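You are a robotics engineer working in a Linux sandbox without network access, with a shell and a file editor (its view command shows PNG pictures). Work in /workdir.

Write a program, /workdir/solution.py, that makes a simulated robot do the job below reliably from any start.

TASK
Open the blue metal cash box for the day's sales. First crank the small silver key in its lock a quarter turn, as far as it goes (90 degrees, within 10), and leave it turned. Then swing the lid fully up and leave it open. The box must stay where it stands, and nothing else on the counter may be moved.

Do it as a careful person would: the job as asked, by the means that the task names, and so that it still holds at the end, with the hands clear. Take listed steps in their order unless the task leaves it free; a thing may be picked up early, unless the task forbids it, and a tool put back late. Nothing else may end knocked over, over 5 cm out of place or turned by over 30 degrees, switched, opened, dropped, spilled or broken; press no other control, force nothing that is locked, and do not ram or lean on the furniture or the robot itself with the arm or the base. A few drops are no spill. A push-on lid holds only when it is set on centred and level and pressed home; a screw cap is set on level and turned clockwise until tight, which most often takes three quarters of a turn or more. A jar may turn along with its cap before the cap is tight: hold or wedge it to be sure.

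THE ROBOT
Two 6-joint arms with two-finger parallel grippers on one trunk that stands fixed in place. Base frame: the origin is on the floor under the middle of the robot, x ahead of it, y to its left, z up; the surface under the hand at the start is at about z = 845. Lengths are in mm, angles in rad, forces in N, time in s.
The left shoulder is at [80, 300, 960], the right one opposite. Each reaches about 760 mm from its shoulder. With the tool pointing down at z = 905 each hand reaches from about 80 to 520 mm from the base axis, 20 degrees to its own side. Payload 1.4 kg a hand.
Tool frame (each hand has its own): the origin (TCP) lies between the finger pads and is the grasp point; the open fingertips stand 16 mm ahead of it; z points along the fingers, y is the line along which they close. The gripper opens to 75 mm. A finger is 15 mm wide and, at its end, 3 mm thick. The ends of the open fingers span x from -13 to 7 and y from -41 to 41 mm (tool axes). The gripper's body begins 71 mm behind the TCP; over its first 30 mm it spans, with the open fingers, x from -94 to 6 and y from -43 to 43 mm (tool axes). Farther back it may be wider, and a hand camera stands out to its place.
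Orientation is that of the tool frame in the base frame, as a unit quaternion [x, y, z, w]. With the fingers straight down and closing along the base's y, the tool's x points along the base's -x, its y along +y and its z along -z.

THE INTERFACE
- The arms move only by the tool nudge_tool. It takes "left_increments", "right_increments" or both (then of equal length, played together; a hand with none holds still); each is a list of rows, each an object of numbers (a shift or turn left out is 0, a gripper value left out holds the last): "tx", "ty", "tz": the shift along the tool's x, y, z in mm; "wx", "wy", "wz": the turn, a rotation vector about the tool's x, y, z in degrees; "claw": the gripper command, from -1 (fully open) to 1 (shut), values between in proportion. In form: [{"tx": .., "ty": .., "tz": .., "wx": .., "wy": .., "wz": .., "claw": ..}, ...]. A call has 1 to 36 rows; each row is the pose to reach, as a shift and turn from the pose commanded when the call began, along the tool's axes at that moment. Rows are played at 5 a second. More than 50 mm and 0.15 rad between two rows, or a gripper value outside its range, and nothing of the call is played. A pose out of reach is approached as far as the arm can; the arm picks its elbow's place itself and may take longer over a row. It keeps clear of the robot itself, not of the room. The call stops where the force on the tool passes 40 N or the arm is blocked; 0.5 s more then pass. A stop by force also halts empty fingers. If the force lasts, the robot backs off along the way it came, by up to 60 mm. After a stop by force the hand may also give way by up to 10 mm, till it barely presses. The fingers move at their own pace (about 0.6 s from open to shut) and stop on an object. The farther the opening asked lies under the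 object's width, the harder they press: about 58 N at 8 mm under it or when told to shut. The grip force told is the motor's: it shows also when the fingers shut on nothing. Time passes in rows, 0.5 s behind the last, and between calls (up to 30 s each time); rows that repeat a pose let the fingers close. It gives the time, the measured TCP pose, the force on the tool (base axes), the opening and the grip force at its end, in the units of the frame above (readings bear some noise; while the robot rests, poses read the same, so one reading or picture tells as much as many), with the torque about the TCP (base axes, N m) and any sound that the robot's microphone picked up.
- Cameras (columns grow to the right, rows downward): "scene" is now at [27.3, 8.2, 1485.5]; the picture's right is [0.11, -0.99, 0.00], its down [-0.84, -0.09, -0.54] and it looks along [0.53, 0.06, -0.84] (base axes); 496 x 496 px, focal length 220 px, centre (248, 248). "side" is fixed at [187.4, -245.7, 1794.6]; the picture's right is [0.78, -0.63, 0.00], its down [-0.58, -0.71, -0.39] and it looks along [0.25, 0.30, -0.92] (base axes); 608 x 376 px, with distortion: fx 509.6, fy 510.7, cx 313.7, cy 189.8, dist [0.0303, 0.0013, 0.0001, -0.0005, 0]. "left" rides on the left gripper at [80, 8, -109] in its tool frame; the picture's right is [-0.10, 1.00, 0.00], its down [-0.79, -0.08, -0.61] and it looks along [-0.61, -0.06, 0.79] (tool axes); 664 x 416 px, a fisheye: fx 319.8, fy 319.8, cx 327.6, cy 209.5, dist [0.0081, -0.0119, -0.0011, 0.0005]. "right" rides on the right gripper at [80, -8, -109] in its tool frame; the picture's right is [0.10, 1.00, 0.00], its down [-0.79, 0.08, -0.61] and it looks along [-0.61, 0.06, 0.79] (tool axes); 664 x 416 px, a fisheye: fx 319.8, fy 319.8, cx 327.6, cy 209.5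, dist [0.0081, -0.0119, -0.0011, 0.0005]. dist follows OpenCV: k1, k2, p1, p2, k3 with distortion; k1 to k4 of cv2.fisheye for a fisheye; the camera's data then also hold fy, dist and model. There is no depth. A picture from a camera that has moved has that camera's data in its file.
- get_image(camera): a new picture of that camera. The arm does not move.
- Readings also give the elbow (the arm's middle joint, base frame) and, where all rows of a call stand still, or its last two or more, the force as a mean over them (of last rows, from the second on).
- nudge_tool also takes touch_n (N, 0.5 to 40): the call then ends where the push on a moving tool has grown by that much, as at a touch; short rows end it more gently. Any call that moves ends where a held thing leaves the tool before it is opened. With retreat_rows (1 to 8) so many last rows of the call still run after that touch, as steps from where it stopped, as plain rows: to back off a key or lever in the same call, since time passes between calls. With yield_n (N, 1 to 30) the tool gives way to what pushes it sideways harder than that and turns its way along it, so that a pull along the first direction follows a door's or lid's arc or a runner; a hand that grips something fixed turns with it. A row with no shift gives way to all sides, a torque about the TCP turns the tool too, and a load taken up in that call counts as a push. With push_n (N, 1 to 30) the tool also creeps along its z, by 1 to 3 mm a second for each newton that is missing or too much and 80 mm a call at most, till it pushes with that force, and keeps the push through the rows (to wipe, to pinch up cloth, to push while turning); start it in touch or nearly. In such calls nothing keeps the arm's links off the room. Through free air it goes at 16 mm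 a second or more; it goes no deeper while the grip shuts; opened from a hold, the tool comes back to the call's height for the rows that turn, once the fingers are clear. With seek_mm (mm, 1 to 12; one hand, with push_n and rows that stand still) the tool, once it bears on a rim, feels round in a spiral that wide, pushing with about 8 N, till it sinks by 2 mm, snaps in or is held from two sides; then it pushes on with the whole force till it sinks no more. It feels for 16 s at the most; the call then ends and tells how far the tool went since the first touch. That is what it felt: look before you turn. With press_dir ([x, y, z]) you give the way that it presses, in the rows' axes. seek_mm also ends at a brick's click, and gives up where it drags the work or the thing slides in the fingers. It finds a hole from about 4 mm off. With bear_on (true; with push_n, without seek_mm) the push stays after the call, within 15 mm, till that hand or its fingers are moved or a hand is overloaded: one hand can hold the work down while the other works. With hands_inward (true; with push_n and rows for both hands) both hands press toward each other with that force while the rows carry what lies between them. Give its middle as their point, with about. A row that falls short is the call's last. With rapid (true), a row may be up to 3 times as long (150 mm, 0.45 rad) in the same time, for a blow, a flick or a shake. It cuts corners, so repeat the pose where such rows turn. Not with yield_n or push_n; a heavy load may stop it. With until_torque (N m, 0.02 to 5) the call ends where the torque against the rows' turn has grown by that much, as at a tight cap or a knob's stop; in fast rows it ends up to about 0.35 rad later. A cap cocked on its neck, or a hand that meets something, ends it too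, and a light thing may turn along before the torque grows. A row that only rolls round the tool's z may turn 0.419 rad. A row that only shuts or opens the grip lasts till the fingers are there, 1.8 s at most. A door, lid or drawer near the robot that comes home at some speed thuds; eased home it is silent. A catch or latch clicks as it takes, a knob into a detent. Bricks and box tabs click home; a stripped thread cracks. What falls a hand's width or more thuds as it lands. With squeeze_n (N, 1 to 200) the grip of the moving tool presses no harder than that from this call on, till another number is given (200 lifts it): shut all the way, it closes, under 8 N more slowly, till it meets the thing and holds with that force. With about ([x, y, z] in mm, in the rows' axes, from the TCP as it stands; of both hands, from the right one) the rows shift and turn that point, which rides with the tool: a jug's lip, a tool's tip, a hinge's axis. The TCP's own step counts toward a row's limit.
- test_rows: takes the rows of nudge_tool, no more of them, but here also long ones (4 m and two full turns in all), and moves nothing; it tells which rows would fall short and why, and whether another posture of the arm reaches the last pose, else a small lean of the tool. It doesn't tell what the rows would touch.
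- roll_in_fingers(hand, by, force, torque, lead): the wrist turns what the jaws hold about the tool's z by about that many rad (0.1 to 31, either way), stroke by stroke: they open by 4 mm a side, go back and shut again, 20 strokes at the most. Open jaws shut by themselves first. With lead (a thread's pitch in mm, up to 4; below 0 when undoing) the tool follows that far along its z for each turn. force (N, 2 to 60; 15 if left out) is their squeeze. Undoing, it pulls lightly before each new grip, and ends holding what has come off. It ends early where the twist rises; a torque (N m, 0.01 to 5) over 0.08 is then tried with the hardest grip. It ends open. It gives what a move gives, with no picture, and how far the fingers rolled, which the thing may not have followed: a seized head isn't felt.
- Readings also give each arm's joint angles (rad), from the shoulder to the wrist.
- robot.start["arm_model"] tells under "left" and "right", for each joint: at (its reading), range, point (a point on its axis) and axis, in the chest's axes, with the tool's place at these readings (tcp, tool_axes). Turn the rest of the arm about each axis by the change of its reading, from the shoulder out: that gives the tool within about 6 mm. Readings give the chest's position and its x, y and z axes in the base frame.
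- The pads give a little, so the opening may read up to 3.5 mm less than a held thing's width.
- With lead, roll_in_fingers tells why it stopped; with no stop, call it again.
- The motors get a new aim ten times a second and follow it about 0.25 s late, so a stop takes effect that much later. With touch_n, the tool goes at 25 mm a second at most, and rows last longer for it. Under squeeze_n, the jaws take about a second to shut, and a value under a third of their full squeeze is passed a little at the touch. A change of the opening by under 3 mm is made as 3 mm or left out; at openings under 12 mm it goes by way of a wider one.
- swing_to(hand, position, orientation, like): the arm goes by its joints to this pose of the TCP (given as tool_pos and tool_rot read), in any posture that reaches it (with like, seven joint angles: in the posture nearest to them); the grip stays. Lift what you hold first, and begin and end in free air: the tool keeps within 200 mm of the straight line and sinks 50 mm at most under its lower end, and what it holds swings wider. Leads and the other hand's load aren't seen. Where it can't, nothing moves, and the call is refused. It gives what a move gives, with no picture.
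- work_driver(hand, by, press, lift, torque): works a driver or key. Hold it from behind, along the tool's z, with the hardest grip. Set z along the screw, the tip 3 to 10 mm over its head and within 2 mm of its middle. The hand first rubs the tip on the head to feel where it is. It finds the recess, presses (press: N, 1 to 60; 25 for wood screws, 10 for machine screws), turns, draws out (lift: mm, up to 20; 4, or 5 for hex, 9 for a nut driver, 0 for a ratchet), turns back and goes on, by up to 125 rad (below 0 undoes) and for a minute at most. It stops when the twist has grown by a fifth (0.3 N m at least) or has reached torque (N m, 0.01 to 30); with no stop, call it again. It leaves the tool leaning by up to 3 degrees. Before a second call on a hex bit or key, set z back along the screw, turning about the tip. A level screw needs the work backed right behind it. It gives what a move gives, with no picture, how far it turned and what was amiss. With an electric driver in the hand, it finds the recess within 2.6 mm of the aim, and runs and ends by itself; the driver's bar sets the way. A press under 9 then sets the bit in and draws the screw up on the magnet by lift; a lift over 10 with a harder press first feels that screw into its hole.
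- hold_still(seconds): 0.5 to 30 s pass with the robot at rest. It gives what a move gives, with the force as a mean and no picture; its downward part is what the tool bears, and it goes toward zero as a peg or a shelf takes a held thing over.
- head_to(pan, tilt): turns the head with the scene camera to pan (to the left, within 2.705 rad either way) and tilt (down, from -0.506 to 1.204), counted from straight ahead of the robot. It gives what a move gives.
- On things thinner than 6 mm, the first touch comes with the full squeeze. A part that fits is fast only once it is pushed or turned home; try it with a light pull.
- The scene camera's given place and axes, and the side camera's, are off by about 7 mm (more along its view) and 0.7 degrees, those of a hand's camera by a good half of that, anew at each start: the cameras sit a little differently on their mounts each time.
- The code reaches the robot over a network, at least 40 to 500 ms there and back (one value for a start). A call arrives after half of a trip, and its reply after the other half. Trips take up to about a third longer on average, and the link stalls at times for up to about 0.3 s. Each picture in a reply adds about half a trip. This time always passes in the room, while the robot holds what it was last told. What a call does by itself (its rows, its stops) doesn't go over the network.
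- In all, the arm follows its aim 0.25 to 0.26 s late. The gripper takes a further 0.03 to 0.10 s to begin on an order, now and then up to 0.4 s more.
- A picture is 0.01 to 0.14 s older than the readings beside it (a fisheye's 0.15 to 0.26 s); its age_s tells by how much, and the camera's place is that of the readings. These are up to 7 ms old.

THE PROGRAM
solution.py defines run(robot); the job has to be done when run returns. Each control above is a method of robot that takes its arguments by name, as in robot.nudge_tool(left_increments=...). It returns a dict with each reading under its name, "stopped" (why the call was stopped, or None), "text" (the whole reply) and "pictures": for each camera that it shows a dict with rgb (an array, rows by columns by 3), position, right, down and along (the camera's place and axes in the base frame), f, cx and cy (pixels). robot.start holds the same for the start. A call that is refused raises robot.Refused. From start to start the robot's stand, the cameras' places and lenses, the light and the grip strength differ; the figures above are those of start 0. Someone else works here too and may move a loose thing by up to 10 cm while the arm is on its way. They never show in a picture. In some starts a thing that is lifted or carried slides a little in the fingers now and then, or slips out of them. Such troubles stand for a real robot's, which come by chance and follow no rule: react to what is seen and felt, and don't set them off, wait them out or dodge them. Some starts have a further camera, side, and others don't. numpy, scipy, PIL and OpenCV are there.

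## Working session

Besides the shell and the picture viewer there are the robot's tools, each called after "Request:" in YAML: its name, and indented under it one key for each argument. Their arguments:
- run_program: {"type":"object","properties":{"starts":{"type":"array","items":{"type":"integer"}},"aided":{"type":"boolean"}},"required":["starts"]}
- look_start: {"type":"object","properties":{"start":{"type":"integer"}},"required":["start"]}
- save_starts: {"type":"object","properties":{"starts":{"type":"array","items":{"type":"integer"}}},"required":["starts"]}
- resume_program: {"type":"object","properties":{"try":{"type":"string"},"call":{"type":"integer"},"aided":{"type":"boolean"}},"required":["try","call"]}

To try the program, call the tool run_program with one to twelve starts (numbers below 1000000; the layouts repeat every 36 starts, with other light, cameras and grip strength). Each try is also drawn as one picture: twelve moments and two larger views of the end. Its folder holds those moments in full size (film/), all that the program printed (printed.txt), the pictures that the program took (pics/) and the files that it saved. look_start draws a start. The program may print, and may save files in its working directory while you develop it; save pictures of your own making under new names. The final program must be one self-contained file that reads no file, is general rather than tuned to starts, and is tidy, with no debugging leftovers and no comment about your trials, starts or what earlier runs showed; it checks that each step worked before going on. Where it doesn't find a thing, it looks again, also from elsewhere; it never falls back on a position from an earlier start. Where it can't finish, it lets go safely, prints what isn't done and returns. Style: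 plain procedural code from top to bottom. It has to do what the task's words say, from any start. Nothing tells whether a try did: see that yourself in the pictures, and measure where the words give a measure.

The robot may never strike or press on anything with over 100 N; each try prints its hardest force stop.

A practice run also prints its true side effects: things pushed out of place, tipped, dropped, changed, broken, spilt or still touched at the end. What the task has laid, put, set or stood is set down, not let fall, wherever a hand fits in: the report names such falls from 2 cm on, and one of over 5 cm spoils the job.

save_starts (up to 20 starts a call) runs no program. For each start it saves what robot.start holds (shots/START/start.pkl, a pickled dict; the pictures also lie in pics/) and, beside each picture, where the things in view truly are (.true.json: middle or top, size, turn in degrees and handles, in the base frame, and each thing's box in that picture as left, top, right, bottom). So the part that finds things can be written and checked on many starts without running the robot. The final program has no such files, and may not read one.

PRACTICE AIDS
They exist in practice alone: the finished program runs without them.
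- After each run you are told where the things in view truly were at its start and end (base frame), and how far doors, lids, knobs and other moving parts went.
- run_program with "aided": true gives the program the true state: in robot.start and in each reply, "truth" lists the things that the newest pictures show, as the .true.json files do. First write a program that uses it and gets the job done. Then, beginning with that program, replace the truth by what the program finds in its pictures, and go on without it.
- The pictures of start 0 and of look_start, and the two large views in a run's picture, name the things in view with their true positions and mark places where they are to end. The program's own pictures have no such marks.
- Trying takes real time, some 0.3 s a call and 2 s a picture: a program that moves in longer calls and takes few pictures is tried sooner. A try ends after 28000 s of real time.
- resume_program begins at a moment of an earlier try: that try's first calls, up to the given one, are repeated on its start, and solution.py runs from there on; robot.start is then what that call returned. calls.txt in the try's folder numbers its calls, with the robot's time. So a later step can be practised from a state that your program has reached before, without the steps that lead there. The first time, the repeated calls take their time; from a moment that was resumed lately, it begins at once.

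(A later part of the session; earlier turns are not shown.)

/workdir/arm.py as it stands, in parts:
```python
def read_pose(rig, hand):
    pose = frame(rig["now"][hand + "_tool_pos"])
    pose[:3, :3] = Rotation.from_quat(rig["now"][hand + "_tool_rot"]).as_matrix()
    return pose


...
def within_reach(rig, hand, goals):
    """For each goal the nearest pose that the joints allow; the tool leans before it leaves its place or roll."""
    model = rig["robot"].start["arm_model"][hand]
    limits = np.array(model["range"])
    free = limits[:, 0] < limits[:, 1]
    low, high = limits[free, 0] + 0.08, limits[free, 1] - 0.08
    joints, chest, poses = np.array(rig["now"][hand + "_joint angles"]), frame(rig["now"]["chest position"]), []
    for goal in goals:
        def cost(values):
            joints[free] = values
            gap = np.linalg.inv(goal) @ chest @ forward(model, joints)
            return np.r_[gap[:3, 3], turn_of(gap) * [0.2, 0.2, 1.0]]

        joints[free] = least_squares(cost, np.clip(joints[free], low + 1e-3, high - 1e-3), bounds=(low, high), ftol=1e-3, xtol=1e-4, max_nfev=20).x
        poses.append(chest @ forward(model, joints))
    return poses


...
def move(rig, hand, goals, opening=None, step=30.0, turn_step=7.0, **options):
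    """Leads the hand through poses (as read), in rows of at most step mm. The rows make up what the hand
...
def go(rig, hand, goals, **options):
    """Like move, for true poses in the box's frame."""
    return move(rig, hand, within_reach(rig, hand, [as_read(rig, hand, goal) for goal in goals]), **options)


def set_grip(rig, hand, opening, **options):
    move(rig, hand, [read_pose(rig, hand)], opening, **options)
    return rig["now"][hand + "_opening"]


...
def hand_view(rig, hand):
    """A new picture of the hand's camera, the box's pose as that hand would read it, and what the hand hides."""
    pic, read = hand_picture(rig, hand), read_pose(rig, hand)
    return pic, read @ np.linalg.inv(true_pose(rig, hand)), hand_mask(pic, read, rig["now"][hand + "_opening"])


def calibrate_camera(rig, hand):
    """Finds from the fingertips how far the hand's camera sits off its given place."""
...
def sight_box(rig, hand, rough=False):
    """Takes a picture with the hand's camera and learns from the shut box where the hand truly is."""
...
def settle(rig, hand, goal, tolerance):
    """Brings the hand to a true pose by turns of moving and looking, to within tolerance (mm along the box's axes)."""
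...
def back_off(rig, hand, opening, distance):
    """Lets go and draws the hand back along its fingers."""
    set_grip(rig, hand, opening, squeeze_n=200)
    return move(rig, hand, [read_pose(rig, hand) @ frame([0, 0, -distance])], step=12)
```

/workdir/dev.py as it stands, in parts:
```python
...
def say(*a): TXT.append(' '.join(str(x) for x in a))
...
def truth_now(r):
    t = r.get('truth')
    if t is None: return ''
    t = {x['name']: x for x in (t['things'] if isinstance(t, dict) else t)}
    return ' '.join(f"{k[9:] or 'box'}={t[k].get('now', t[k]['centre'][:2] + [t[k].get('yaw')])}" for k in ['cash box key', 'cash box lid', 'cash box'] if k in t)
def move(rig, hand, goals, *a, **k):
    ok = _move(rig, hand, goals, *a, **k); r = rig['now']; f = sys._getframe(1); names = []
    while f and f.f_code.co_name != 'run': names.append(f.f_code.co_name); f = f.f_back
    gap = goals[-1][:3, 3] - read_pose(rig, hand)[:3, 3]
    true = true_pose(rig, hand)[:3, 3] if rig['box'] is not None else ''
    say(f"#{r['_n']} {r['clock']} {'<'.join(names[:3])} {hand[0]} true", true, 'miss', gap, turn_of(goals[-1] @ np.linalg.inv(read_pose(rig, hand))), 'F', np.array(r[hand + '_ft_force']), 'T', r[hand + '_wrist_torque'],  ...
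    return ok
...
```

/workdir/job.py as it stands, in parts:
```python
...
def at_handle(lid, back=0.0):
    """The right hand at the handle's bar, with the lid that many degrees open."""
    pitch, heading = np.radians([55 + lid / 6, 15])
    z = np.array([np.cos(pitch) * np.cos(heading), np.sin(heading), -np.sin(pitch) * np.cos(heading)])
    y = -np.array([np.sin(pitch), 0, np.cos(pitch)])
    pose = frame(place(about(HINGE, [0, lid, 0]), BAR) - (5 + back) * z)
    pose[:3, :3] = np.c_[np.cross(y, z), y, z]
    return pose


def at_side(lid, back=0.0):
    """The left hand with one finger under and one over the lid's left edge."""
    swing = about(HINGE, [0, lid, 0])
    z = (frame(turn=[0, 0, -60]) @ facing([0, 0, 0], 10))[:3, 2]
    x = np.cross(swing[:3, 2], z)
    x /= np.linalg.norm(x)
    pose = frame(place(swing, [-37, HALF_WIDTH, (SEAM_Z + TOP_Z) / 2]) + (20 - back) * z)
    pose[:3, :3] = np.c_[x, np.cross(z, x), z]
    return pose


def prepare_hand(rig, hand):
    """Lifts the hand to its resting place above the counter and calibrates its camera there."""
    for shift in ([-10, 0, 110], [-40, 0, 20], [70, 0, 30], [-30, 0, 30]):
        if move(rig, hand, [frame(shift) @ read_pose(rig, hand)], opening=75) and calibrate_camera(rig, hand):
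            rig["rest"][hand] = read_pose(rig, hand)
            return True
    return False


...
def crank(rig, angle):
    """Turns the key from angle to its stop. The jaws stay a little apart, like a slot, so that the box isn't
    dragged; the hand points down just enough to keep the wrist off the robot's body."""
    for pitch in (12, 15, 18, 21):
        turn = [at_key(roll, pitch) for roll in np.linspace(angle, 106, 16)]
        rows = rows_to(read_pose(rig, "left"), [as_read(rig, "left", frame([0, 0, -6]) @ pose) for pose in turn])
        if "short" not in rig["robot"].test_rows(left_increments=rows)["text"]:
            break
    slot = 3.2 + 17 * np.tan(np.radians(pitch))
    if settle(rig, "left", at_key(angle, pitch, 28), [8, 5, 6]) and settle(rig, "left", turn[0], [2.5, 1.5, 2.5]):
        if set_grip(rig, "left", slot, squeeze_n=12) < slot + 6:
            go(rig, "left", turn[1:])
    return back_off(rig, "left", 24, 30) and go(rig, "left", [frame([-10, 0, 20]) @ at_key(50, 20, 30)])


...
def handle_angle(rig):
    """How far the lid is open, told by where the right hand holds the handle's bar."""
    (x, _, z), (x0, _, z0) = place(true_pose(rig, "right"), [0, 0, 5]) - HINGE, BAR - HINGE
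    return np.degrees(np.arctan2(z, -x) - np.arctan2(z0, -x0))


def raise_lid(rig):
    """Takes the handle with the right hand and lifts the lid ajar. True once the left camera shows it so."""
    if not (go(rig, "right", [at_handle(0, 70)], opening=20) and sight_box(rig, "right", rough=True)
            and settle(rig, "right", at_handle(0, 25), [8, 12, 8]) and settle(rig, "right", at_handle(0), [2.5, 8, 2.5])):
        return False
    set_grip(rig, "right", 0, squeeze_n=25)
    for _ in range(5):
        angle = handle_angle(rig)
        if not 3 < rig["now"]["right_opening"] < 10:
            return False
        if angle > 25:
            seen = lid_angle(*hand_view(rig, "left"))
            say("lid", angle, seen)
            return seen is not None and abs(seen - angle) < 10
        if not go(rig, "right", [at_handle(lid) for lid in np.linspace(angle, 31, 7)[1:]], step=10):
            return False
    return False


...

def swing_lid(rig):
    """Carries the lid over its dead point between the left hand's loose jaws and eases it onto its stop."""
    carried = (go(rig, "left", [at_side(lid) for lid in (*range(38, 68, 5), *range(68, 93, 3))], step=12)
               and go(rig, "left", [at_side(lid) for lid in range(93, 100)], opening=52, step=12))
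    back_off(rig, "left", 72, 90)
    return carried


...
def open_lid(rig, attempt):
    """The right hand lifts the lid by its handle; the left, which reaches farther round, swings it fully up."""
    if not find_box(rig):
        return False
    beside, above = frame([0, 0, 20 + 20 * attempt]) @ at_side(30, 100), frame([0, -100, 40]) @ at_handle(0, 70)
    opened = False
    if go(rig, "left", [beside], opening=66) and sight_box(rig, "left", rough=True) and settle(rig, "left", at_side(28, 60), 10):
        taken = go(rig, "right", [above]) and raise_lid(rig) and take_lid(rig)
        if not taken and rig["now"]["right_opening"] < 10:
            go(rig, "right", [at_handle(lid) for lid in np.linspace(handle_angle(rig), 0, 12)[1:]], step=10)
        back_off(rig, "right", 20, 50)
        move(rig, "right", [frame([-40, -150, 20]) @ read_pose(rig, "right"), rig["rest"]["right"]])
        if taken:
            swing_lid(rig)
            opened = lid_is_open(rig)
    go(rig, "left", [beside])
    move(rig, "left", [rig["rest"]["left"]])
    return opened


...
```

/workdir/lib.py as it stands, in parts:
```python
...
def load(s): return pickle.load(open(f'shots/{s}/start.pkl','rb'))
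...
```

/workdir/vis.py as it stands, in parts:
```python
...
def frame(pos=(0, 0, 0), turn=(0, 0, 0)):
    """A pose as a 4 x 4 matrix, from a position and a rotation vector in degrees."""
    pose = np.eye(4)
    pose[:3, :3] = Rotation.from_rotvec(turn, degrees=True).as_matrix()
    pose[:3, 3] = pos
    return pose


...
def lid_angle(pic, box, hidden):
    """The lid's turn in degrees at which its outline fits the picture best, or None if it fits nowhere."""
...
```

View /workdir/z.png

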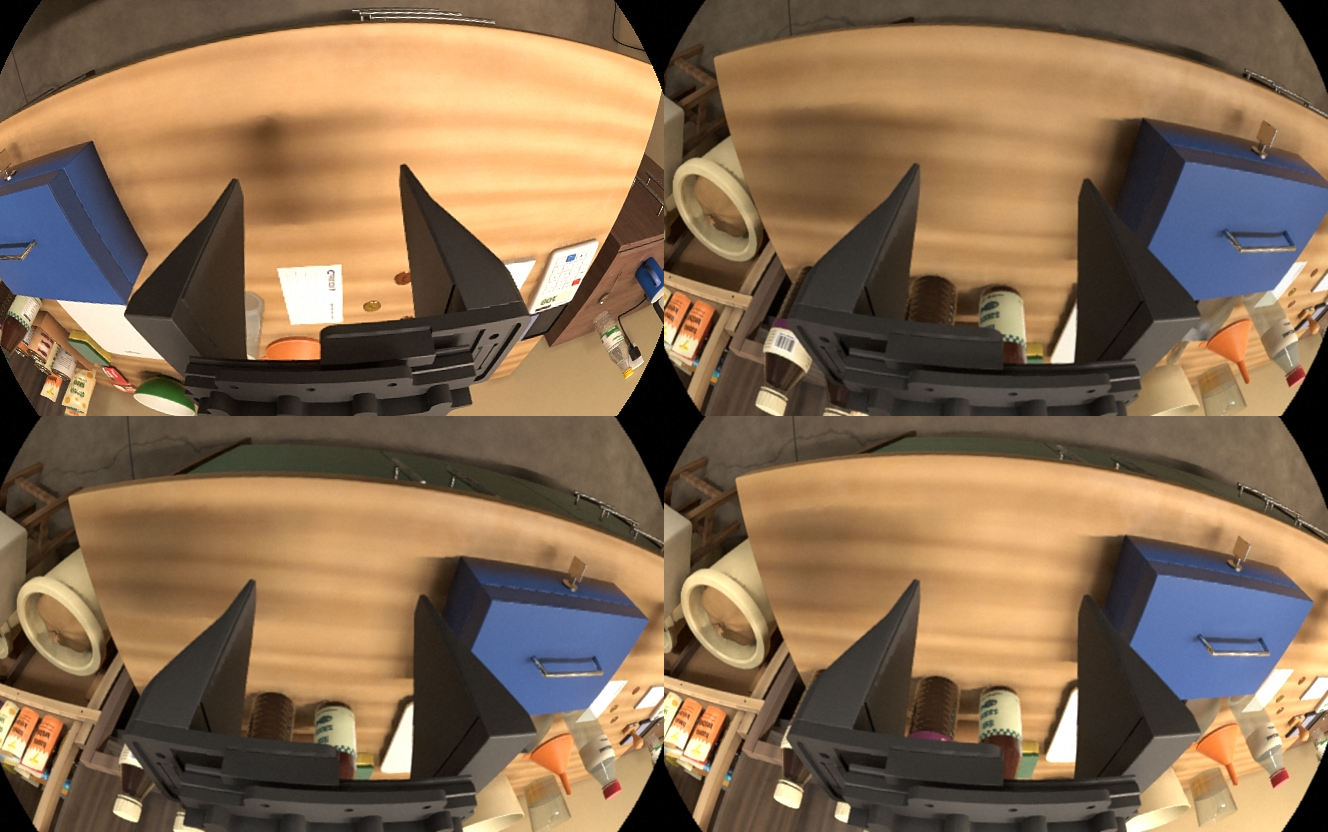

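```bash
cd /workdir; cat > boxmv.py <<'EOF'
import pickle,sys
for f in sys.argv[1:]:
    L=pickle.load(open(f+'/log.pkl','rb')); prev=None; print(f)
    for tag,r,c in L:
        t={x['name']:x for x in r.get('truth',[])}
        b=t.get('cash box')
        if not b: continue
        cur=(b['centre'],b['yaw'],b['tilt'],t.get('cash box key',{}).get('now'),t.get('cash box lid',{}).get('now'))
        if cur!=prev: print('  ',tag,cur, 'heard' in r['text'] and 'HEARD' or '')
        prev=cur
EOF
python boxmv.py runs/008_start4 runs/008_start2; grep " r true" runs/008_start2/log.txt | cut -c1-220
```

```text
runs/008_start4
   1:move ([468.0, 0.0, 873.0], -90.0, 0, -0.0, -0.0) 
   19:move ([468.0, 1.0, 873.0], -91.0, 0, 90.0, -0.0) 
   41:move ([467.0, 0.0, 873.0], -90.0, 0, 90.0, 17.5) 
   42:move ([471.0, -1.0, 873.0], -90.0, 0, 90.0, 28.0) 
   44:move ([471.0, -1.0, 873.0], -90.0, 0, 90.0, 28.1) 
   45:move ([471.0, -1.0, 873.0], -90.0, 0, 90.0, 28.3) 
   46:move ([471.0, -1.0, 873.0], -90.0, 0, 90.0, 28.4) 
   47:move ([471.0, -1.0, 873.0], -90.0, 0, 90.0, 28.3) 
   48:move ([471.0, -1.0, 873.0], -90.0, 0, 90.0, 28.1) 
   49:move ([471.0, -1.0, 873.0], -90.0, 0, 90.0, 86.6) 
   50:move ([471.0, -1.0, 873.0], -90.0, 0, 90.0, 100.0) 
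runs/008_start2
   1:move ([518.0, 0.0, 873.0], -90.0, 0, -0.0, -0.0) 
   23:move ([518.0, 5.0, 873.0], -93.0, 0, 90.0, -0.0) 
   45:move ([518.0, 5.0, 873.0], -93.0, 0, 90.0, 22.6) 
   46:move ([522.0, 5.0, 873.0], -92.0, 0, 90.0, 30.8) 
   47:hand_view ([522.0, 5.0, 873.0], -92.0, 0, 90.0, 30.7) 
   48:move ([522.0, 5.0, 873.0], -92.0, 0, 90.0, 30.4) 
   49:move ([524.0, 4.0, 873.0], -92.0, 0, 90.0, 28.4) 
   50:move ([524.0, 4.0, 873.0], -92.0, 0, 90.0, 24.8) 
   51:move ([524.0, 4.0, 873.0], -92.0, 0, 90.0, 22.7) 
   52:move ([524.0, 4.0, 873.0], -92.0, 0, 90.0, 22.5) 
   53:move ([524.0, 4.0, 873.0], -92.0, 0, 90.0, 85.9) 
   54:move ([524.0, 4.0, 873.0], -92.0, 0, 90.0, 100.0) 
#3 3.8 prepare_hand<<genexpr> r true  miss [0.1 0.6 4.2] [-0.1 -1.   0.1] F [ 0.5  0.2 -2.6] T [0.01, -0.04, -0.02] o 75.0 0.1 q [-1 23 74 84 90  0]  
#37 56.3 go<open_lid<<genexpr> r true [ -62.  -119.   199.3] miss [ 0.4 -0.4  3. ] [ 0.5 -0.2  0.5] F [3.3 1.1 1.2] T [-0.04, 0.04, -0.09] o 75.0 0.0 q [ 34  10  89  45  98 -60]  
#38 58.1 go<raise_lid<open_lid r true [-63.9 -22.6 168.1] miss [ 2.5  3.  -5.7] [-0.3 -0.1 -1.1] F [-3.7 -4.6 -1.9] T [-0.02, 0.07, 0.03] o 20.1 0.0 q [ 44  23  78  43 103 -53]  
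#40 60.9 go<settle<raise_lid r true [-37.7  -5.1 133.4] miss [ 0.9 -2.7 -6.7] [0.2 0.7 0.2] F [-2.6 -1.8 -0.5] T [-0.08, 0.02, 0.04] o 20.1 0.1 q [ 42  33  73  41 103 -52]  
#42 62.9 go<settle<raise_lid r true [-21.6  -0.5 107.7] miss [-1.2 -0.8 -0.8] [-0.5  0.5  0.5] F [-2.9 -1.3 -0.2] T [-0.01, 0.02, -0.07] o 20.1 0.2 q [ 41  36  73  37 102 -52]  
#44 65.5 set_grip<raise_lid<open_lid r true [-21.8  -0.6 106.5] miss [ 0.6 -0.3  1.4] [ 0.2 -0.4 -0.7] F [-3.5 -2.4  0.5] T [-0.05, -0.03, 0.02] o 5.7 27.2 q [ 41  36  73  37 102 -52]  
#45 69.0 go<raise_lid<open_lid r true [  3.9  -2.4 140.3] miss [14.2  0.3 12.8] [ 0.9 -3.5  0.3] F [4.5 5.3 6.4] T [0.06, 0.1, 0.02] o 5.7 27.0 q [ 37  55  27  71  96 -52]  
#46 71.3 go<raise_lid<open_lid r true [ 16.9  -4.3 137.9] miss [ 1.3  3.  15.2] [ 1.7 -1.9 -0.2] F [ 2.4  2.3 -1.2] T [-0.26, 0.2, -0.05] o 6.0 27.2 q [ 36  58  24  71  97 -54]  
#50 76.9 set_grip<back_off<open_lid r true [ 21.4   0.3 151.9] miss [-0.2 -0.3  0. ] [ 0.   0.  -0.1] F [2.1 3.6 1.1] T [-0.08, 0.1, 0.02] o 20.1 1.1 q [ 36  58  22  70  97 -54]  
#51 78.8 back_off<open_lid<<genexpr> r true [  8.4 -11.7 196.8] miss [-9.7  1.3 -1.8] [-0.8  2.5  0.5] F [-1.6 -1.4 -2.8] T [0.08, -0.01, 0.05] o 19.8 0.1 q [ 37  50  27  71  98 -54]  
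#52 83.8 open_lid<<genexpr> r true [-128.2 -306.2  161.1] miss [ 1.   0.5 -7.1] [ 0.1  1.5 -0.1] F [2.  0.7 1.5] T [-0.06, 0.0, 0.1] o 19.8 0.1 q [-1 22 75 84 91 -1]  
```

```bash
cd /workdir; python - <<'EOF'
s=open('arm.py').read()
s=s.replace("ftol=1e-3, xtol=1e-4, max_nfev=20","ftol=1e-5, xtol=1e-5, max_nfev=50")
open('arm.py','w').write(s)
s=open('job.py').read()
s=s.replace("np.radians([55 + lid / 6, 15])","np.radians([50, 15])").replace("frame(turn=[0, 0, -60])","frame(turn=[0, 0, -56])")
s=s.replace('''    for shift in ([-10, 0, 110], [-40, 0, 20], [70, 0, 30], [-30, 0, 30]):
        if move(rig, hand, [frame(shift) @ read_pose(rig, hand)], opening=75) and calibrate_camera(rig, hand):
            rig["rest"][hand] = read_pose(rig, hand)
            return True
    return False
''','''    start, side = read_pose(rig, hand), 1 if hand == "left" else -1
    rig["rest"][hand] = frame([-10, 0, 110]) @ start
    move(rig, hand, [rig["rest"][hand]], opening=75)
    for x, y, z in ((0, 50, 0), (-30, 100, 0), (-50, 30, 0), (-20, 0, 10)):
        if move(rig, hand, [frame([x, side * y, z]) @ rig["rest"][hand]]) and calibrate_camera(rig, hand):
            return True
    return False
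''')
s=s.replace('''np.linspace(angle, 106, 16)''','''np.linspace(angle, 106, 15)''')
s=s.replace('''            go(rig, "left", turn[1:])
''','''            all(go(rig, "left", turn[k:k + 2], turn_step=9) for k in range(1, len(turn), 2))
''')
a=s.index('def raise_lid('); b=s.index('def swing_lid(')
s=s[:a]+'''def holds_handle(rig):
    return 3 < rig["now"]["right_opening"] < 10


def raise_lid(rig):
    """Takes the handle with the right hand and lifts the lid ajar. Gives the lid's angle as seen, or None."""
    if not (go(rig, "right", [at_handle(0, 70)], opening=20) and sight_box(rig, "right", rough=True)
            and settle(rig, "right", at_handle(0, 25), [8, 12, 8]) and settle(rig, "right", at_handle(0), [2.5, 8, 2.5])):
        return None
    set_grip(rig, "right", 0, squeeze_n=20)
    for lid in (3, 9, 15, 20, 25, 25, 28, 31):
        if not (holds_handle(rig) and go(rig, "right", [frame([0, 0, 4]) @ at_handle(lid)], step=5)):
            return None
        if lid >= 25 and handle_angle(rig) > 22:
            seen = lid_angle(*hand_view(rig, "left"))
            say("lid", handle_angle(rig), seen)
            if seen is not None and seen >= 22 and abs(seen - handle_angle(rig)) < 10:
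                return seen
    return None


def take_lid(rig, angle):
    """Slides the left hand's open jaws round the raised lid's edge and brings the lower finger up to it."""
    if (go(rig, "left", [at_side(angle + 3, 50), at_side(angle + 3)], step=12) and holds_handle(rig)
            and go(rig, "left", [at_side(angle + 9)], step=6)):
        return True
    back_off(rig, "left", 66, 70)
    return False


'''+s[b:]
s=s.replace('''(go(rig, "left", [at_side(lid) for lid in (*range(38, 68, 5), *range(68, 93, 3))], step=12)''','''(go(rig, "left", [at_side(lid) for lid in (*range(43, 68, 5), *range(68, 93, 3))], opening=42, step=12)''')
s=s.replace('''        taken = go(rig, "right", [above]) and raise_lid(rig) and take_lid(rig)
        if not taken and rig["now"]["right_opening"] < 10:''','''        angle = go(rig, "right", [above]) and raise_lid(rig)
        taken = angle and take_lid(rig, angle)
        if not taken and holds_handle(rig):''')
open('job.py','w').write(s)
d=open('dev.py').read()
d=d.replace("'' if ok else 'FAILED',","truth_now(r), '' if ok else 'FAILED',").replace(""" 'T', r[hand + '_wrist_torque'],""","").replace("'<'.join(names[:3])","'<'.join(n for n in names[:3] if n not in ('go','<genexpr>'))")
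open('dev.py','w').write(d)
EOF
cat vis.py arm.py job.py dev.py > solution.py; python -c "import solution"
```

```text
(no output)
```

Request:
run_program:
  starts: [0,1,2]
  aided: true

```text
start 0: the program ran to its end; ended at 98 s after 69 calls; force stops 0; side effects: none; picture: runs/009_start0/film.png
truly, at the start (base frame, mm): cash box key middle [381.0, -50.0, 885.0], turned to -0.0 degrees (shut 0.0, open 90.0); cash box lid middle [468.0, -50.0, 920.0], turned to -0.0 degrees (shut 0.0, open 100.0); soy sauce bottle middle [630.0, -365.0, 942.0], turned -160.0 degrees; fish sauce bottle middle [640.0, -280.0, 930.0], turned -50.0 degrees; coin middle [625.0, 390.0, 846.0], turned -90.0 degrees; credit slip middle [650.0, 272.0, 846.0], its own corners [[585.0, 236.0, 845.0], [712.0, 232.0, 845.0], [715.0, 308.0, 845.0], [588.0, 312.0, 845.0]], 100% lying open; cash box middle [468.0, -50.0, 873.0], turned -90.0 degrees; kitchen scale tare button middle [619.0, -155.0, 864.0], slid to -0.0 (shut 0.0, open 2.0); fish sauce cap middle [640.0, -280.0, 1011.0], turned -50.0 degrees; soy sauce cap middle [630.0, -365.0, 1033.0], turned -160.0 degrees; empty refill bottle middle [650.0, 175.0, 942.0], turned -90.0 degrees; coin middle [680.0, 350.0, 846.0], turned -40.0 degrees; soy sauce bottle middle [645.0, -450.0, 942.0], turned 70.0 degrees; top counter drawer middle [589.0, 488.0, 731.0], slid to 0.0 (shut 0.0, open 475.0); refill bottle cap middle [650.0, 175.0, 1033.0], turned -90.0 degrees; soy sauce cap middle [645.0, -450.0, 1033.0], turned 70.0 degrees
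truly, at the end (base frame, mm): cash box key middle [377.0, -56.0, 880.0], turned to 90.0 degrees (shut 0.0, open 90.0); cash box lid middle [583.0, -51.0, 976.0], turned to 100.0 degrees (shut 0.0, open 100.0); soy sauce cap middle [630.0, -365.0, 1033.0], turned -160.0 degrees; fish sauce cap middle [640.0, -280.0, 1011.0], turned -50.0 degrees; soy sauce bottle middle [630.0, -365.0, 942.0], turned -160.0 degrees; fish sauce bottle middle [640.0, -280.0, 930.0], turned -50.0 degrees; refill bottle cap middle [650.0, 175.0, 1033.0], turned -90.0 degrees; coin middle [625.0, 390.0, 846.0], turned -90.0 degrees; cash box middle [463.0, -51.0, 873.0], turned -90.0 degrees; empty refill bottle middle [650.0, 175.0, 942.0], turned -90.0 degrees; soy sauce cap middle [645.0, -450.0, 1033.0], turned 70.0 degrees; credit slip middle [650.0, 272.0, 846.0], its own corners [[585.0, 236.0, 845.0], [712.0, 232.0, 845.0], [715.0, 308.0, 845.0], [588.0, 312.0, 845.0]], 100% lying open; soy sauce bottle middle [645.0, -450.0, 942.0], turned 70.0 degrees; kitchen scale tare button middle [619.0, -155.0, 864.0], slid to -0.0 (shut 0.0, open 2.0); coin middle [680.0, 350.0, 846.0], turned -40.0 degrees; soy sauce cap middle [635.0, -530.0, 1033.0], turned 25.0 degrees
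truly, parts that move: cash box key turns from 0 (shut) to 90 (open) degrees: -0 at the start, -0 to 90 on the way, 90 at the end; cash box lid turns from 0 (shut) to 100 (open) degrees: -0 at the start, -0 to 100 on the way, 100 at the end; kitchen scale tare button slides from 0 (shut) to 2 (open) mm: -0 at the start, -0 to -0 on the way, -0 at the end; top counter drawer slides from 0 (shut) to 475 (open) mm: 0 at the start, 0 to 0 on the way, 0 at the end
Done: the key is turned and the lid is open.

start 1: the program ran to its end; ended at 35 s after 31 calls; force stops 0; side effects: none; picture: runs/009_start1/film.png
truly, at the start (base frame, mm): cash box key middle [381.0, 0.0, 885.0], turned to -0.0 degrees (shut 0.0, open 90.0); cash box lid middle [468.0, 0.0, 920.0], turned to -0.0 degrees (shut 0.0, open 100.0); soy sauce bottle middle [630.0, -315.0, 942.0], turned -160.0 degrees; credit slip middle [650.0, 322.0, 846.0], its own corners [[585.0, 286.0, 845.0], [712.0, 282.0, 845.0], [715.0, 358.0, 845.0], [588.0, 362.0, 845.0]], 100% lying open; fish sauce bottle middle [640.0, -230.0, 930.0], turned -50.0 degrees; empty refill bottle middle [650.0, 225.0, 942.0], turned -90.0 degrees; coin middle [625.0, 440.0, 846.0], turned -90.0 degrees; soy sauce bottle middle [645.0, -400.0, 942.0], turned 70.0 degrees; soy sauce cap middle [630.0, -315.0, 1033.0], turned -160.0 degrees; fish sauce cap middle [640.0, -230.0, 1011.0], turned -50.0 degrees; kitchen scale tare button middle [619.0, -105.0, 864.0], slid to -0.0 (shut 0.0, open 2.0); refill bottle cap middle [650.0, 225.0, 1033.0], turned -90.0 degrees; soy sauce bottle middle [635.0, -480.0, 942.0], turned 25.0 degrees; coin middle [680.0, 400.0, 846.0], turned -40.0 degrees; soy sauce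 cap middle [645.0, -400.0, 1033.0], turned 70.0 degrees; cash box middle [468.0, 0.0, 873.0], turned -90.0 degrees
truly, at the end (base frame, mm): cash box key middle [380.0, -5.0, 882.0], turned to 62.5 degrees (shut 0.0, open 90.0); cash box lid middle [466.0, 0.0, 920.0], turned to -0.0 degrees (shut 0.0, open 100.0); cash box middle [466.0, 0.0, 873.0], turned -90.0 degrees; soy sauce cap middle [630.0, -315.0, 1033.0], turned -160.0 degrees; soy sauce bottle middle [630.0, -315.0, 942.0], turned -160.0 degrees; soy sauce cap middle [645.0, -400.0, 1033.0], turned 70.0 degrees; soy sauce bottle middle [645.0, -400.0, 942.0], turned 70.0 degrees; soy sauce cap middle [635.0, -480.0, 1033.0], turned 25.0 degrees; fish sauce cap middle [640.0, -230.0, 1011.0], turned -50.0 degrees; soy sauce bottle middle [635.0, -480.0, 942.0], turned 25.0 degrees; fish sauce bottle middle [640.0, -230.0, 930.0], turned -50.0 degrees; kitchen scale tare button middle [619.0, -105.0, 864.0], slid to -0.0 (shut 0.0, open 2.0); left counter cupboard door middle [389.0, 94.0, 483.0], turned to 0.0 degrees (shut 0.0, open 108.0); spicy tuna can middle [763.0, -380.0, 893.0], turned -30.0 degrees; tuna can middle [760.0, -295.0, 893.0], turned -165.0 degrees; kitchen scale middle [705.0, -50.0, 854.0], turned -90.0 degrees
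truly, parts that move: cash box key turns from 0 (shut) to 90 (open) degrees: -0 at the start, -0 to 75.2 on the way, 62.5 at the end; cash box lid turns from 0 (shut) to 100 (open) degrees: -0 at the start, -0 to -0 on the way, -0 at the end; kitchen scale tare button slides from 0 (shut) to 2 (open) mm: -0 at the start, -0 to -0 on the way, -0 at the end; left counter cupboard door turns from 0 (shut) to 108 (open) degrees: 0 at the start, 0 to 0 on the way, 0 at the end
The robot refused a call: row 1 steps farther than a row can; nothing moved
Not done: the lid isn't open, and the key isn't turned.

start 2: the program ran to its end; ended at 32 s after 28 calls; force stops 0; side effects: none; picture: runs/009_start2/film.png
truly, at the start (base frame, mm): cash box key middle [431.0, 0.0, 885.0], turned to -0.0 degrees (shut 0.0, open 90.0); cash box lid middle [518.0, 0.0, 920.0], turned to -0.0 degrees (shut 0.0, open 100.0); soy sauce bottle middle [680.0, -315.0, 942.0], turned -160.0 degrees; credit slip middle [700.0, 322.0, 846.0], its own corners [[635.0, 286.0, 845.0], [762.0, 282.0, 845.0], [765.0, 358.0, 845.0], [638.0, 362.0, 845.0]], 100% lying open; fish sauce bottle middle [690.0, -230.0, 930.0], turned -50.0 degrees; coin middle [675.0, 440.0, 846.0], turned -90.0 degrees; empty refill bottle middle [700.0, 225.0, 942.0], turned -90.0 degrees; soy sauce bottle middle [695.0, -400.0, 942.0], turned 70.0 degrees; soy sauce cap middle [680.0, -315.0, 1033.0], turned -160.0 degrees; cash box middle [518.0, 0.0, 873.0], turned -90.0 degrees; fish sauce cap middle [690.0, -230.0, 1011.0], turned -50.0 degrees; kitchen scale tare button middle [669.0, -105.0, 864.0], slid to -0.0 (shut 0.0, open 2.0); soy sauce bottle middle [685.0, -480.0, 942.0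], turned 25.0 degrees; refill bottle cap middle [700.0, 225.0, 1033.0], turned -90.0 degrees; coin middle [730.0, 400.0, 846.0], turned -40.0 degrees; soy sauce cap middle [695.0, -400.0, 1033.0], turned 70.0 degrees
truly, at the end (base frame, mm): cash box key middle [431.0, 0.0, 885.0], turned to 0.0 degrees (shut 0.0, open 90.0); cash box lid middle [518.0, 0.0, 920.0], turned to -0.0 degrees (shut 0.0, open 100.0); cash box middle [518.0, 0.0, 873.0], turned -90.0 degrees; soy sauce cap middle [680.0, -315.0, 1033.0], turned -160.0 degrees; soy sauce bottle middle [680.0, -315.0, 942.0], turned -160.0 degrees; soy sauce cap middle [695.0, -400.0, 1033.0], turned 70.0 degrees; kitchen scale tare button middle [669.0, -105.0, 864.0], slid to -0.0 (shut 0.0, open 2.0); soy sauce bottle middle [695.0, -400.0, 942.0], turned 70.0 degrees; soy sauce cap middle [685.0, -480.0, 1033.0], turned 25.0 degrees; fish sauce cap middle [690.0, -230.0, 1011.0], turned -50.0 degrees; soy sauce bottle middle [685.0, -480.0, 942.0], turned 25.0 degrees; fish sauce bottle middle [690.0, -230.0, 930.0], turned -50.0 degrees; kitchen scale middle [755.0, -50.0, 854.0], turned -90.0 degrees; empty refill bottle middle [700.0, 225.0, 942.0], turned -90.0 degrees; rice scoop middle [770.0, 110.0, 866.0], turned 2.0 degrees; left counter cupboard door middle [439.0, 94.0, 483.0], turned to 0.0 degrees (shut 0.0, open 108.0)
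truly, parts that move: cash box key turns from 0 (shut) to 90 (open) degrees: -0 at the start, -0 to -0 on the way, 0 at the end; cash box lid turns from 0 (shut) to 100 (open) degrees: -0 at the start, -0 to -0 on the way, -0 at the end; kitchen scale tare button slides from 0 (shut) to 2 (open) mm: -0 at the start, -0 to -0 on the way, -0 at the end; left counter cupboard door turns from 0 (shut) to 108 (open) degrees: 0 at the start, 0 to 0 on the way, 0 at the end
The robot refused a call: row 1 steps farther than a row can; nothing moved
Not done: the lid isn't open, and the key isn't turned.
```

```bash
cd /workdir; grep -E "crank|raise_lid r|take_lid|^lid|^key|^open|swing" runs/009_start0/log.txt | cut -c1-250; echo; cut -c1-300 runs/009_start1/log.txt | sed -n '5,40p'; echo; tail -8 runs/009_start2/log.txt | cut -c1-250
```

```text
key -2.0
#14 13.4 settle<crank l true [-140.1    0.4   43.4] miss [ 0.1 -0.4 -4.8] [0.7 0.3 0.2] F [-1.2  0.8  4.4] o 30.0 0.0 q [ 71  27 126 -30 156  31] key=-0.0 lid=-0.0 box=[468.0, -50.0, -90.0]  
#16 15.1 settle<crank l true [-115.8    2.5   30.3] miss [ 3.2 -2.5  2.5] [-0.7  0.2 -0. ] F [-1.2  3.   1.7] o 30.0 0.2 q [ 67  31 124 -34 153  27] key=-0.0 lid=-0.0 box=[468.0, -50.0, -90.0]  
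#18 16.2 settle<crank l true [-112.1    0.2   31.6] miss [-0.6 -0.2  1.1] [-0.   0.2 -0. ] F [-1.3  2.1 -0.1] o 30.0 0.0 q [ 67  31 123 -33 152  27] key=-0.0 lid=-0.0 box=[468.0, -50.0, -90.0]  
#20 18.5 set_grip<crank<turn_key l true [-112.6   -1.    31.5] miss [0.3 0.9 0. ] [-0.3 -0.4 -0.1] F [-1.   1.7  0. ] o 7.7 0.1 q [ 67  31 122 -32 152  28] key=-0.0 lid=-0.0 box=[468.0, -50.0, -90.0]  
#21 19.6 crank l true [-111.    -0.4   35.6] miss [-1.7  1.4 -2.7] [1.  0.1 0.2] F [-2.   6.7  2.9] o 7.7 0.4 q [ 67  32 120 -32 152  13] key=0.0 lid=-0.0 box=[468.0, -50.0, -90.0]  
#22 21.3 crank l true [-110.6    1.9   36.3] miss [-2.   0.1 -3. ] [ 0.8  0.5 -0.5] F [-0.7  2.1  0.9] o 7.2 0.0 q [ 68  34 118 -30 154  -1] key=28.4 lid=-0.0 box=[468.0, -49.0, -91.0]  
#23 23.0 crank l true [-113.5    5.7   32.1] miss [ 1.1 -2.9  1.8] [-1.2 -0.  -0.2] F [0.2 4.2 0.1] o 6.6 0.5 q [ 69  36 116 -29 155 -16] key=45.6 lid=-0.0 box=[468.0, -49.0, -91.0]  
#24 24.2 crank l true [-112.5    6.5   33.7] miss [ 0.2 -3.   1. ] [-0.1 -0.3 -0.4] F [-1.   4.2  2.5] o 6.9 2.9 q [ 69  38 115 -28 155 -30] key=52.4 lid=-0.0 box=[468.0, -49.0, -91.0]  
#25 25.4 crank l true [-111.8    6.9   35.3] miss [-0.3 -3.   0.4] [-0.7  0.3 -0.8] F [-0.9  5.1  1.5] o 7.0 2.7 q [ 70  40 113 -30 156 -45] key=69.8 lid=-0.0 box=[468.0, -49.0, -91.0]  
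#26 26.6 crank l true [-111.8    6.2   37.4] miss [-0.  -2.2 -0.7] [-0.1  0.1 -0.5] F [-1.5  4.1  1.6] o 6.8 1.1 q [ 70  42 113 -30 156 -59] key=87.5 lid=-0.0 box=[468.0, -49.0, -91.0]  
#27 27.8 crank l true [-111.4    3.9   37.6] miss [-0.2 -0.1  0.1] [ 1.4  0.4 -0.9] F [-0.6  2.9  1.2] o 8.9 13.3 q [ 70  44 113 -32 156 -73] key=90.0 lid=-0.0 box=[468.0, -49.0, -91.0]  
#28 28.9 set_grip<back_off<crank l true [-111.9   -2.1   35.5] miss [0.6 6.  2.1] [-1.  -0.9  2. ] F [-0.6  1.2  1.8] o 23.9 0.1 q [ 71  44 113 -32 154 -74] key=90.0 lid=-0.0 box=[468.0, -49.0, -91.0]  
#29 30.3 back_off<crank<turn_key l true [-139.9   -6.4   37.4] miss [-1.1  5.3  5.5] [-0.2 -0.4  1.1] F [ 2.4 -2.8 -3.4] o 23.9 0.1 q [ 74  42 115 -28 156 -69] key=90.0 lid=-0.0 box=[468.0, -49.0, -91.0]  
#30 33.0 crank<turn_key l true [-153.6    5.    65.2] miss [ 3.  -1.9  0.4] [-0.9  0.4 -0.1] F [ 0.6 -1.2 -2. ] o 23.9 0.0 q [ 73  28 110   5 153  -2] key=90.0 lid=-0.0 box=[468.0, -49.0, -91.0]  
key 90.0
#44 55.5 settle<raise_lid r true [-40.   -6.1 126.3] miss [ 1.4 -1.7 -1.1] [-0.3 -0.1  0.3] F [-2.9 -2.1 -0.7] o 19.9 0.1 q [ 44  13 105  22 105 -58] key=90.0 lid=-0.0 box=[468.0, -49.0, -91.0]  
#46 57.0 settle<raise_lid r true [-20.8   0.7 112.4] miss [-2.3 -1.9 -5.7] [-0.4  0.5  0.1] F [-0.7 -0.3  1.5] o 19.9 0.1 q [ 42  15 105  18 104 -59] key=90.0 lid=-0.0 box=[468.0, -49.0, -91.0]  
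#48 58.1 settle<raise_lid r true [-21.2  -0.3 107.3] miss [-2.  -0.9 -0.6] [-0.   0.6 -0.2] F [-0.2 -0.3  1.5] o 19.9 0.0 q [ 42  15 106  18 103 -60] key=90.0 lid=-0.0 box=[468.0, -49.0, -91.0]  
lid 25.527534748286755 26.0
#57 71.2 take_lid<open_lid l true [ -5.4 109.9 118.1] miss [ 1.  -1.3  1.4] [-0.4  0.1  0.4] F [-3.1  0.9  0.9] o 65.9 0.0 q [ 23  14 140 -51  56 -74] key=90.0 lid=27.3 box=[463.0, -51.0, -90.0]  
#58 72.5 take_lid<open_lid l true [  4.3 107.3 126.2] miss [-0.8  1.4  3.2] [ 0.2  0.3 -0.2] F [-2.1 -0.5 -0.2] o 65.9 0.0 q [ 23  14 137 -49  56 -68] key=90.0 lid=27.4 box=[463.0, -51.0, -90.0]  
#62 84.1 swing_lid<open_lid l true [108.8 107.6 168.3] miss [2.9 1.  0.7] [-0.2 -0.7 -0. ] F [-5.4  0.3 -1.6] o 42.0 0.1 q [ 15  28  96 -20  47 -14] key=90.0 lid=93.4 box=[463.0, -51.0, -90.0]  
#63 86.3 swing_lid<open_lid l true [128.3 109.6 178.6] miss [ -2.2  -0.9 -12.7] [ 0.5  1.8 -0.1] F [-6.1  1.3 -1. ] o 52.1 0.2 q [ 13  32  89 -20  46  -6] key=90.0 lid=100.0 box=[463.0, -51.0, -90.0]  
#64 87.9 set_grip<back_off<swing_lid l true [128.  108.7 178.9] miss [ 0.3  0.9 -0.3] [0.1 0.  0.1] F [-0.9  0.2 -0.6] o 72.0 0.0 q [ 13  32  89 -20  46  -6] key=90.0 lid=100.0 box=[463.0, -51.0, -90.0]  
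#65 90.3 back_off<swing_lid<open_lid l true [ 85.5 183.8 184.8] miss [-5.9 -0.3  7.5] [ 0.3 -1.2 -0.3] F [ 4.6 -0.3 -0.3] o 72.0 0.0 q [  5  21 104 -20  38  -8] key=90.0 lid=100.0 box=[463.0, -51.0, -90.0]  
open 98.0 92.0

#8 10.0 turn_key l true [-151.5    3.4  136.1] miss [ 1.4 -3.4 -1.1] [-0.   0.2  0.7] F [-1.3  2.9 -1.5] o 75.0 0.1 q [ 58   7 101  47 122  49] key=-0.0 lid=-0.0 box=[468.0, 0.0, -90.0]  
   sight l True 0.94 true [-177.7  -11.6  152.8] z [ -5.9 -45.4] roll -9.0 err [-26.2 -14.9  16.7] [-9.1 -3.6  1.8] key=-0.0 lid=-0.0 box=[468.0, 0.0, -90.0]
#10 12.0 turn_key l true [-141.9   -5.8   85.5] miss [-3.   5.9 -5.5] [ 1.3  0.3 -0.5] F [ 0.2 -2.7  1.8] o 29.6 0.1 q [ 61  11 124   4 141  33] key=-0.0 lid=-0.0 box=[468.0, 0.0, -90.0]  
   sight l True 1.0 true [-145.4    1.8   90.5] z [ -2.2 -25.5] roll -2.5 err [-29.7  -7.3  21.7] [-10.3  -2.7   0.2] key=-0.0 lid=-0.0 box=[468.0, 0.0, -90.0]
key -2.0
#14 14.8 settle<crank l true [-140.8    2.7   38.7] miss [ 0.7 -2.7 -0.1] [-0.2 -0.1  0. ] F [ 0.8 -0.4  2.2] o 29.6 0.0 q [ 64  25 137 -40 151  18] key=-0.0 lid=-0.0 box=[468.0, 0.0, -90.0]  
   sight l True 0.97 true [-143.9   11.1   39.7] z [ -1.2 -11.3] roll 0.1 err [-32.8   1.1  22.8] [-10.5  -3.4  -1.1] key=-0.0 lid=-0.0 box=[468.0, 0.0, -90.0]
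#16 16.3 settle<crank l true [-140.8    3.2   36.8] miss [ 0.7 -3.2  1.7] [-0.5  0.4  0.5] F [0.  2.4 1.8] o 29.6 0.1 q [ 64  27 134 -37 153  19] key=-0.0 lid=-0.0 box=[468.0, 0.0, -90.0]  
   sight l True 0.97 true [-141.1    2.5   35.7] z [ -0.3 -11.5] roll 0.5 err [-33.1   0.3  21.6] [-10.5  -3.5  -1.1] key=-0.0 lid=-0.0 box=[468.0, 0.0, -90.0]
#18 18.1 settle<crank l true [-114.2    0.9   31.9] miss [ 1.6 -0.9  0.8] [-0.5 -0.  -0.7] F [-2.2  3.1  2.2] o 29.6 0.1 q [ 61  30 130 -38 150  17] key=-0.0 lid=-0.0 box=[468.0, 0.0, -90.0]  
   sight l True 0.94 true [-115.    -0.4   33.6] z [  0.6 -11.7] roll 0.4 err [-33.9  -0.9  23.4] [-10.5  -3.9  -1.3] key=-0.0 lid=-0.0 box=[468.0, 0.0, -90.0]
#20 21.1 set_grip<crank<turn_key l true [-113.7   -1.1   33.8] miss [-1.3  0.8 -0.2] [ 0.2  0.  -0. ] F [-1.2  1.7  2. ] o 6.5 0.0 q [ 61  30 130 -38 150  17] key=0.0 lid=-0.0 box=[468.0, 0.0, -90.0]  
#21 22.4 crank l true [-112.5    0.6   33.7] miss [-0.2  0.5 -0.8] [ 0.8 -0.  -0. ] F [-2.4  4.7  2.6] o 6.7 1.1 q [ 61  31 128 -37 149   3] key=3.0 lid=-0.0 box=[468.0, 0.0, -90.0]  
#22 23.7 crank l true [-111.4    0.8   35.4] miss [-1.2  1.2 -2.1] [ 0.6  0.4 -0. ] F [-1.9  5.6  4.1] o 6.7 1.7 q [ 62  33 126 -37 151 -12] key=18.6 lid=-0.0 box=[468.0, 0.0, -90.0]  
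#23 24.9 crank l true [-110.8    1.2   38.1] miss [-1.6  1.7 -4.2] [ 1.   0.5 -0.2] F [-0.5  2.6  2.9] o 6.7 1.6 q [ 63  35 125 -37 151 -26] key=33.8 lid=-0.0 box=[468.0, 0.0, -90.0]  
#24 26.2 crank l true [-110.5    3.    39. ] miss [-1.7  0.5 -4.3] [ 0.6  0.7 -0.3] F [-1.2  2.7  3.4] o 6.7 0.8 q [ 63  37 124 -38 152 -41] key=48.8 lid=-0.0 box=[468.0, 0.0, -90.0]  
#25 27.5 crank l true [-110.9    6.2   40.5] miss [-1.2 -2.3 -4.8] [ 0.1  0.9 -1.1] F [1.1 3.8 5. ] o 6.9 1.5 q [ 63  39 123 -38 153 -55] key=61.7 lid=-0.0 box=[468.0, 0.0, -90.0]  
#26 28.8 crank l true [-109.5    4.5   43.4] miss [-2.3 -0.4 -6.7] [ 0.9  1.1 -1. ] F [2.7 0.6 5.4] o 7.1 2.5 q [ 64  41 123 -41 153 -70] key=75.1 lid=-0.0 box=[468.0, 0.0, -90.0]  
#27 30.2 set_grip<back_off l true [-111.8    2.7   36.2] miss [2.3 1.7 7.2] [-1.3 -1.4  1.3] F [1.9 0.9 3.6] o 24.4 2.2 q [ 64  41 123 -39 152 -70] key=75.2 lid=-0.0 box=[468.0, 0.0, -90.0]  
#28 32.1 back_off l true [-164.3    2.6   30.7] miss [ 4.4 -3.  19.1] [-3.  -2.7  1.8] F [ 1.4  0.4 -2.8] o 24.1 0.0 q [ 71  37 127 -26 155 -60] key=62.5 lid=-0.0 box=[466.0, 0.0, -90.0]  
#29 33.1 set_grip<back_off r true [ -67.7 -361.1  153. ] miss [-0.3  0.1  0. ] [-0.  0. -0.] F [ 2.3 -0.1  1.1] o 72.0 0.0 q [-8 23 73 84 90 -8] key=62.5 lid=-0.0 box=[466.0, 0.0, -90.0]  
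#30 34.5 back_off r true [ -69.7 -360.4  171.8] miss [ 1.3 -0.4 31.2] [ 0.1  0.3 -0. ] F [-2.1  0.4 -2.7] o 72.0 0.2 q [-8 23 68 88 90 -8] key=62.5 lid=-0.0 box=[466.0, 0.0, -90.0]   right hand out of reach, approached as far as the arm can: row 3 (row 3: joint 4 at its end (1 is at the shoulder); s

#20 21.2 settle<crank l true [-111.7   -1.2   32.5] miss [-1.   1.2  0.2] [-0.1 -0.3  0.1] F [ 0.7  0.1 -2.8] o 30.0 0.0 q [ 58  28 131 -49 145  20] key=-0.0 lid=-0.0 box=[518.0, 0.0, -90.0]  
   sight l True 0.98 true [-111.    -1.    32.2] z [  0.  -12.2] roll 0.1 err [ 9.1  8.7 -8. ] [ 3.1  0.8 -0.3] key=-0.0 lid=-0.0 box=[518.0, 0.0, -90.0]
#22 24.2 set_grip<crank<turn_key l true [-110.6   -0.8   32.9] miss [-0.4 -0.2 -0.7] [ 0.1  0.2 -0.1] F [ 0.8 -1.2 -1.9] o 8.1 0.2 q [ 58  28 131 -49 145  20] key=-0.0 lid=-0.0 box=[518.0, 0.0, -90.0]  
#23 25.5 crank l true [-111.7    0.1   39.7] miss [-0.9  1.  -6.8] [1.2 0.5 0.1] F [-1.1  1.7  2.5] o 8.1 0.4 q [ 59  28 130 -48 146   6] key=0.0 lid=-0.0 box=[518.0, 0.0, -90.0]  
#24 27.1 set_grip<back_off l true [-111.3    0.2   40.9] miss [-0.4 -0.1 -1.2] [-0.1  0.2 -0.1] F [-0.3  2.4  0.5] o 24.3 0.1 q [ 59  28 129 -48 146   5] key=0.0 lid=-0.0 box=[518.0, 0.0, -90.0]  
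#25 29.1 back_off l true [-157.9   -3.    45.9] miss [-2.5  3.8  4.1] [-0.3 -0.1  0. ] F [ 2.5 -2.1 -2.6] o 24.3 0.1 q [ 65  23 133 -43 153  10] key=0.0 lid=-0.0 box=[518.0, 0.0, -90.0]  
#26 30.2 set_grip<back_off r true [-138.7 -354.8  151.4] miss [ 0.2  0.  -0.1] [-0. -0. -0.] F [ 2.6 -0.6 -0.4] o 72.0 0.1 q [-8 23 73 84 91 -8] key=0.0 lid=-0.0 box=[518.0, 0.0, -90.0]  
#27 31.4 back_off r true [-140.2 -355.4  167.9] miss [ 1.9  1.  33.5] [ 0.   0.1 -0. ] F [-6.2  2.6 -3.8] o 72.0 0.1 q [-8 23 69 88 91 -8] key=0.0 lid=-0.0 box=[518.0, 0.0, -90.0]   right hand out of reach, approached as far as the arm can: row 2 (ro
```

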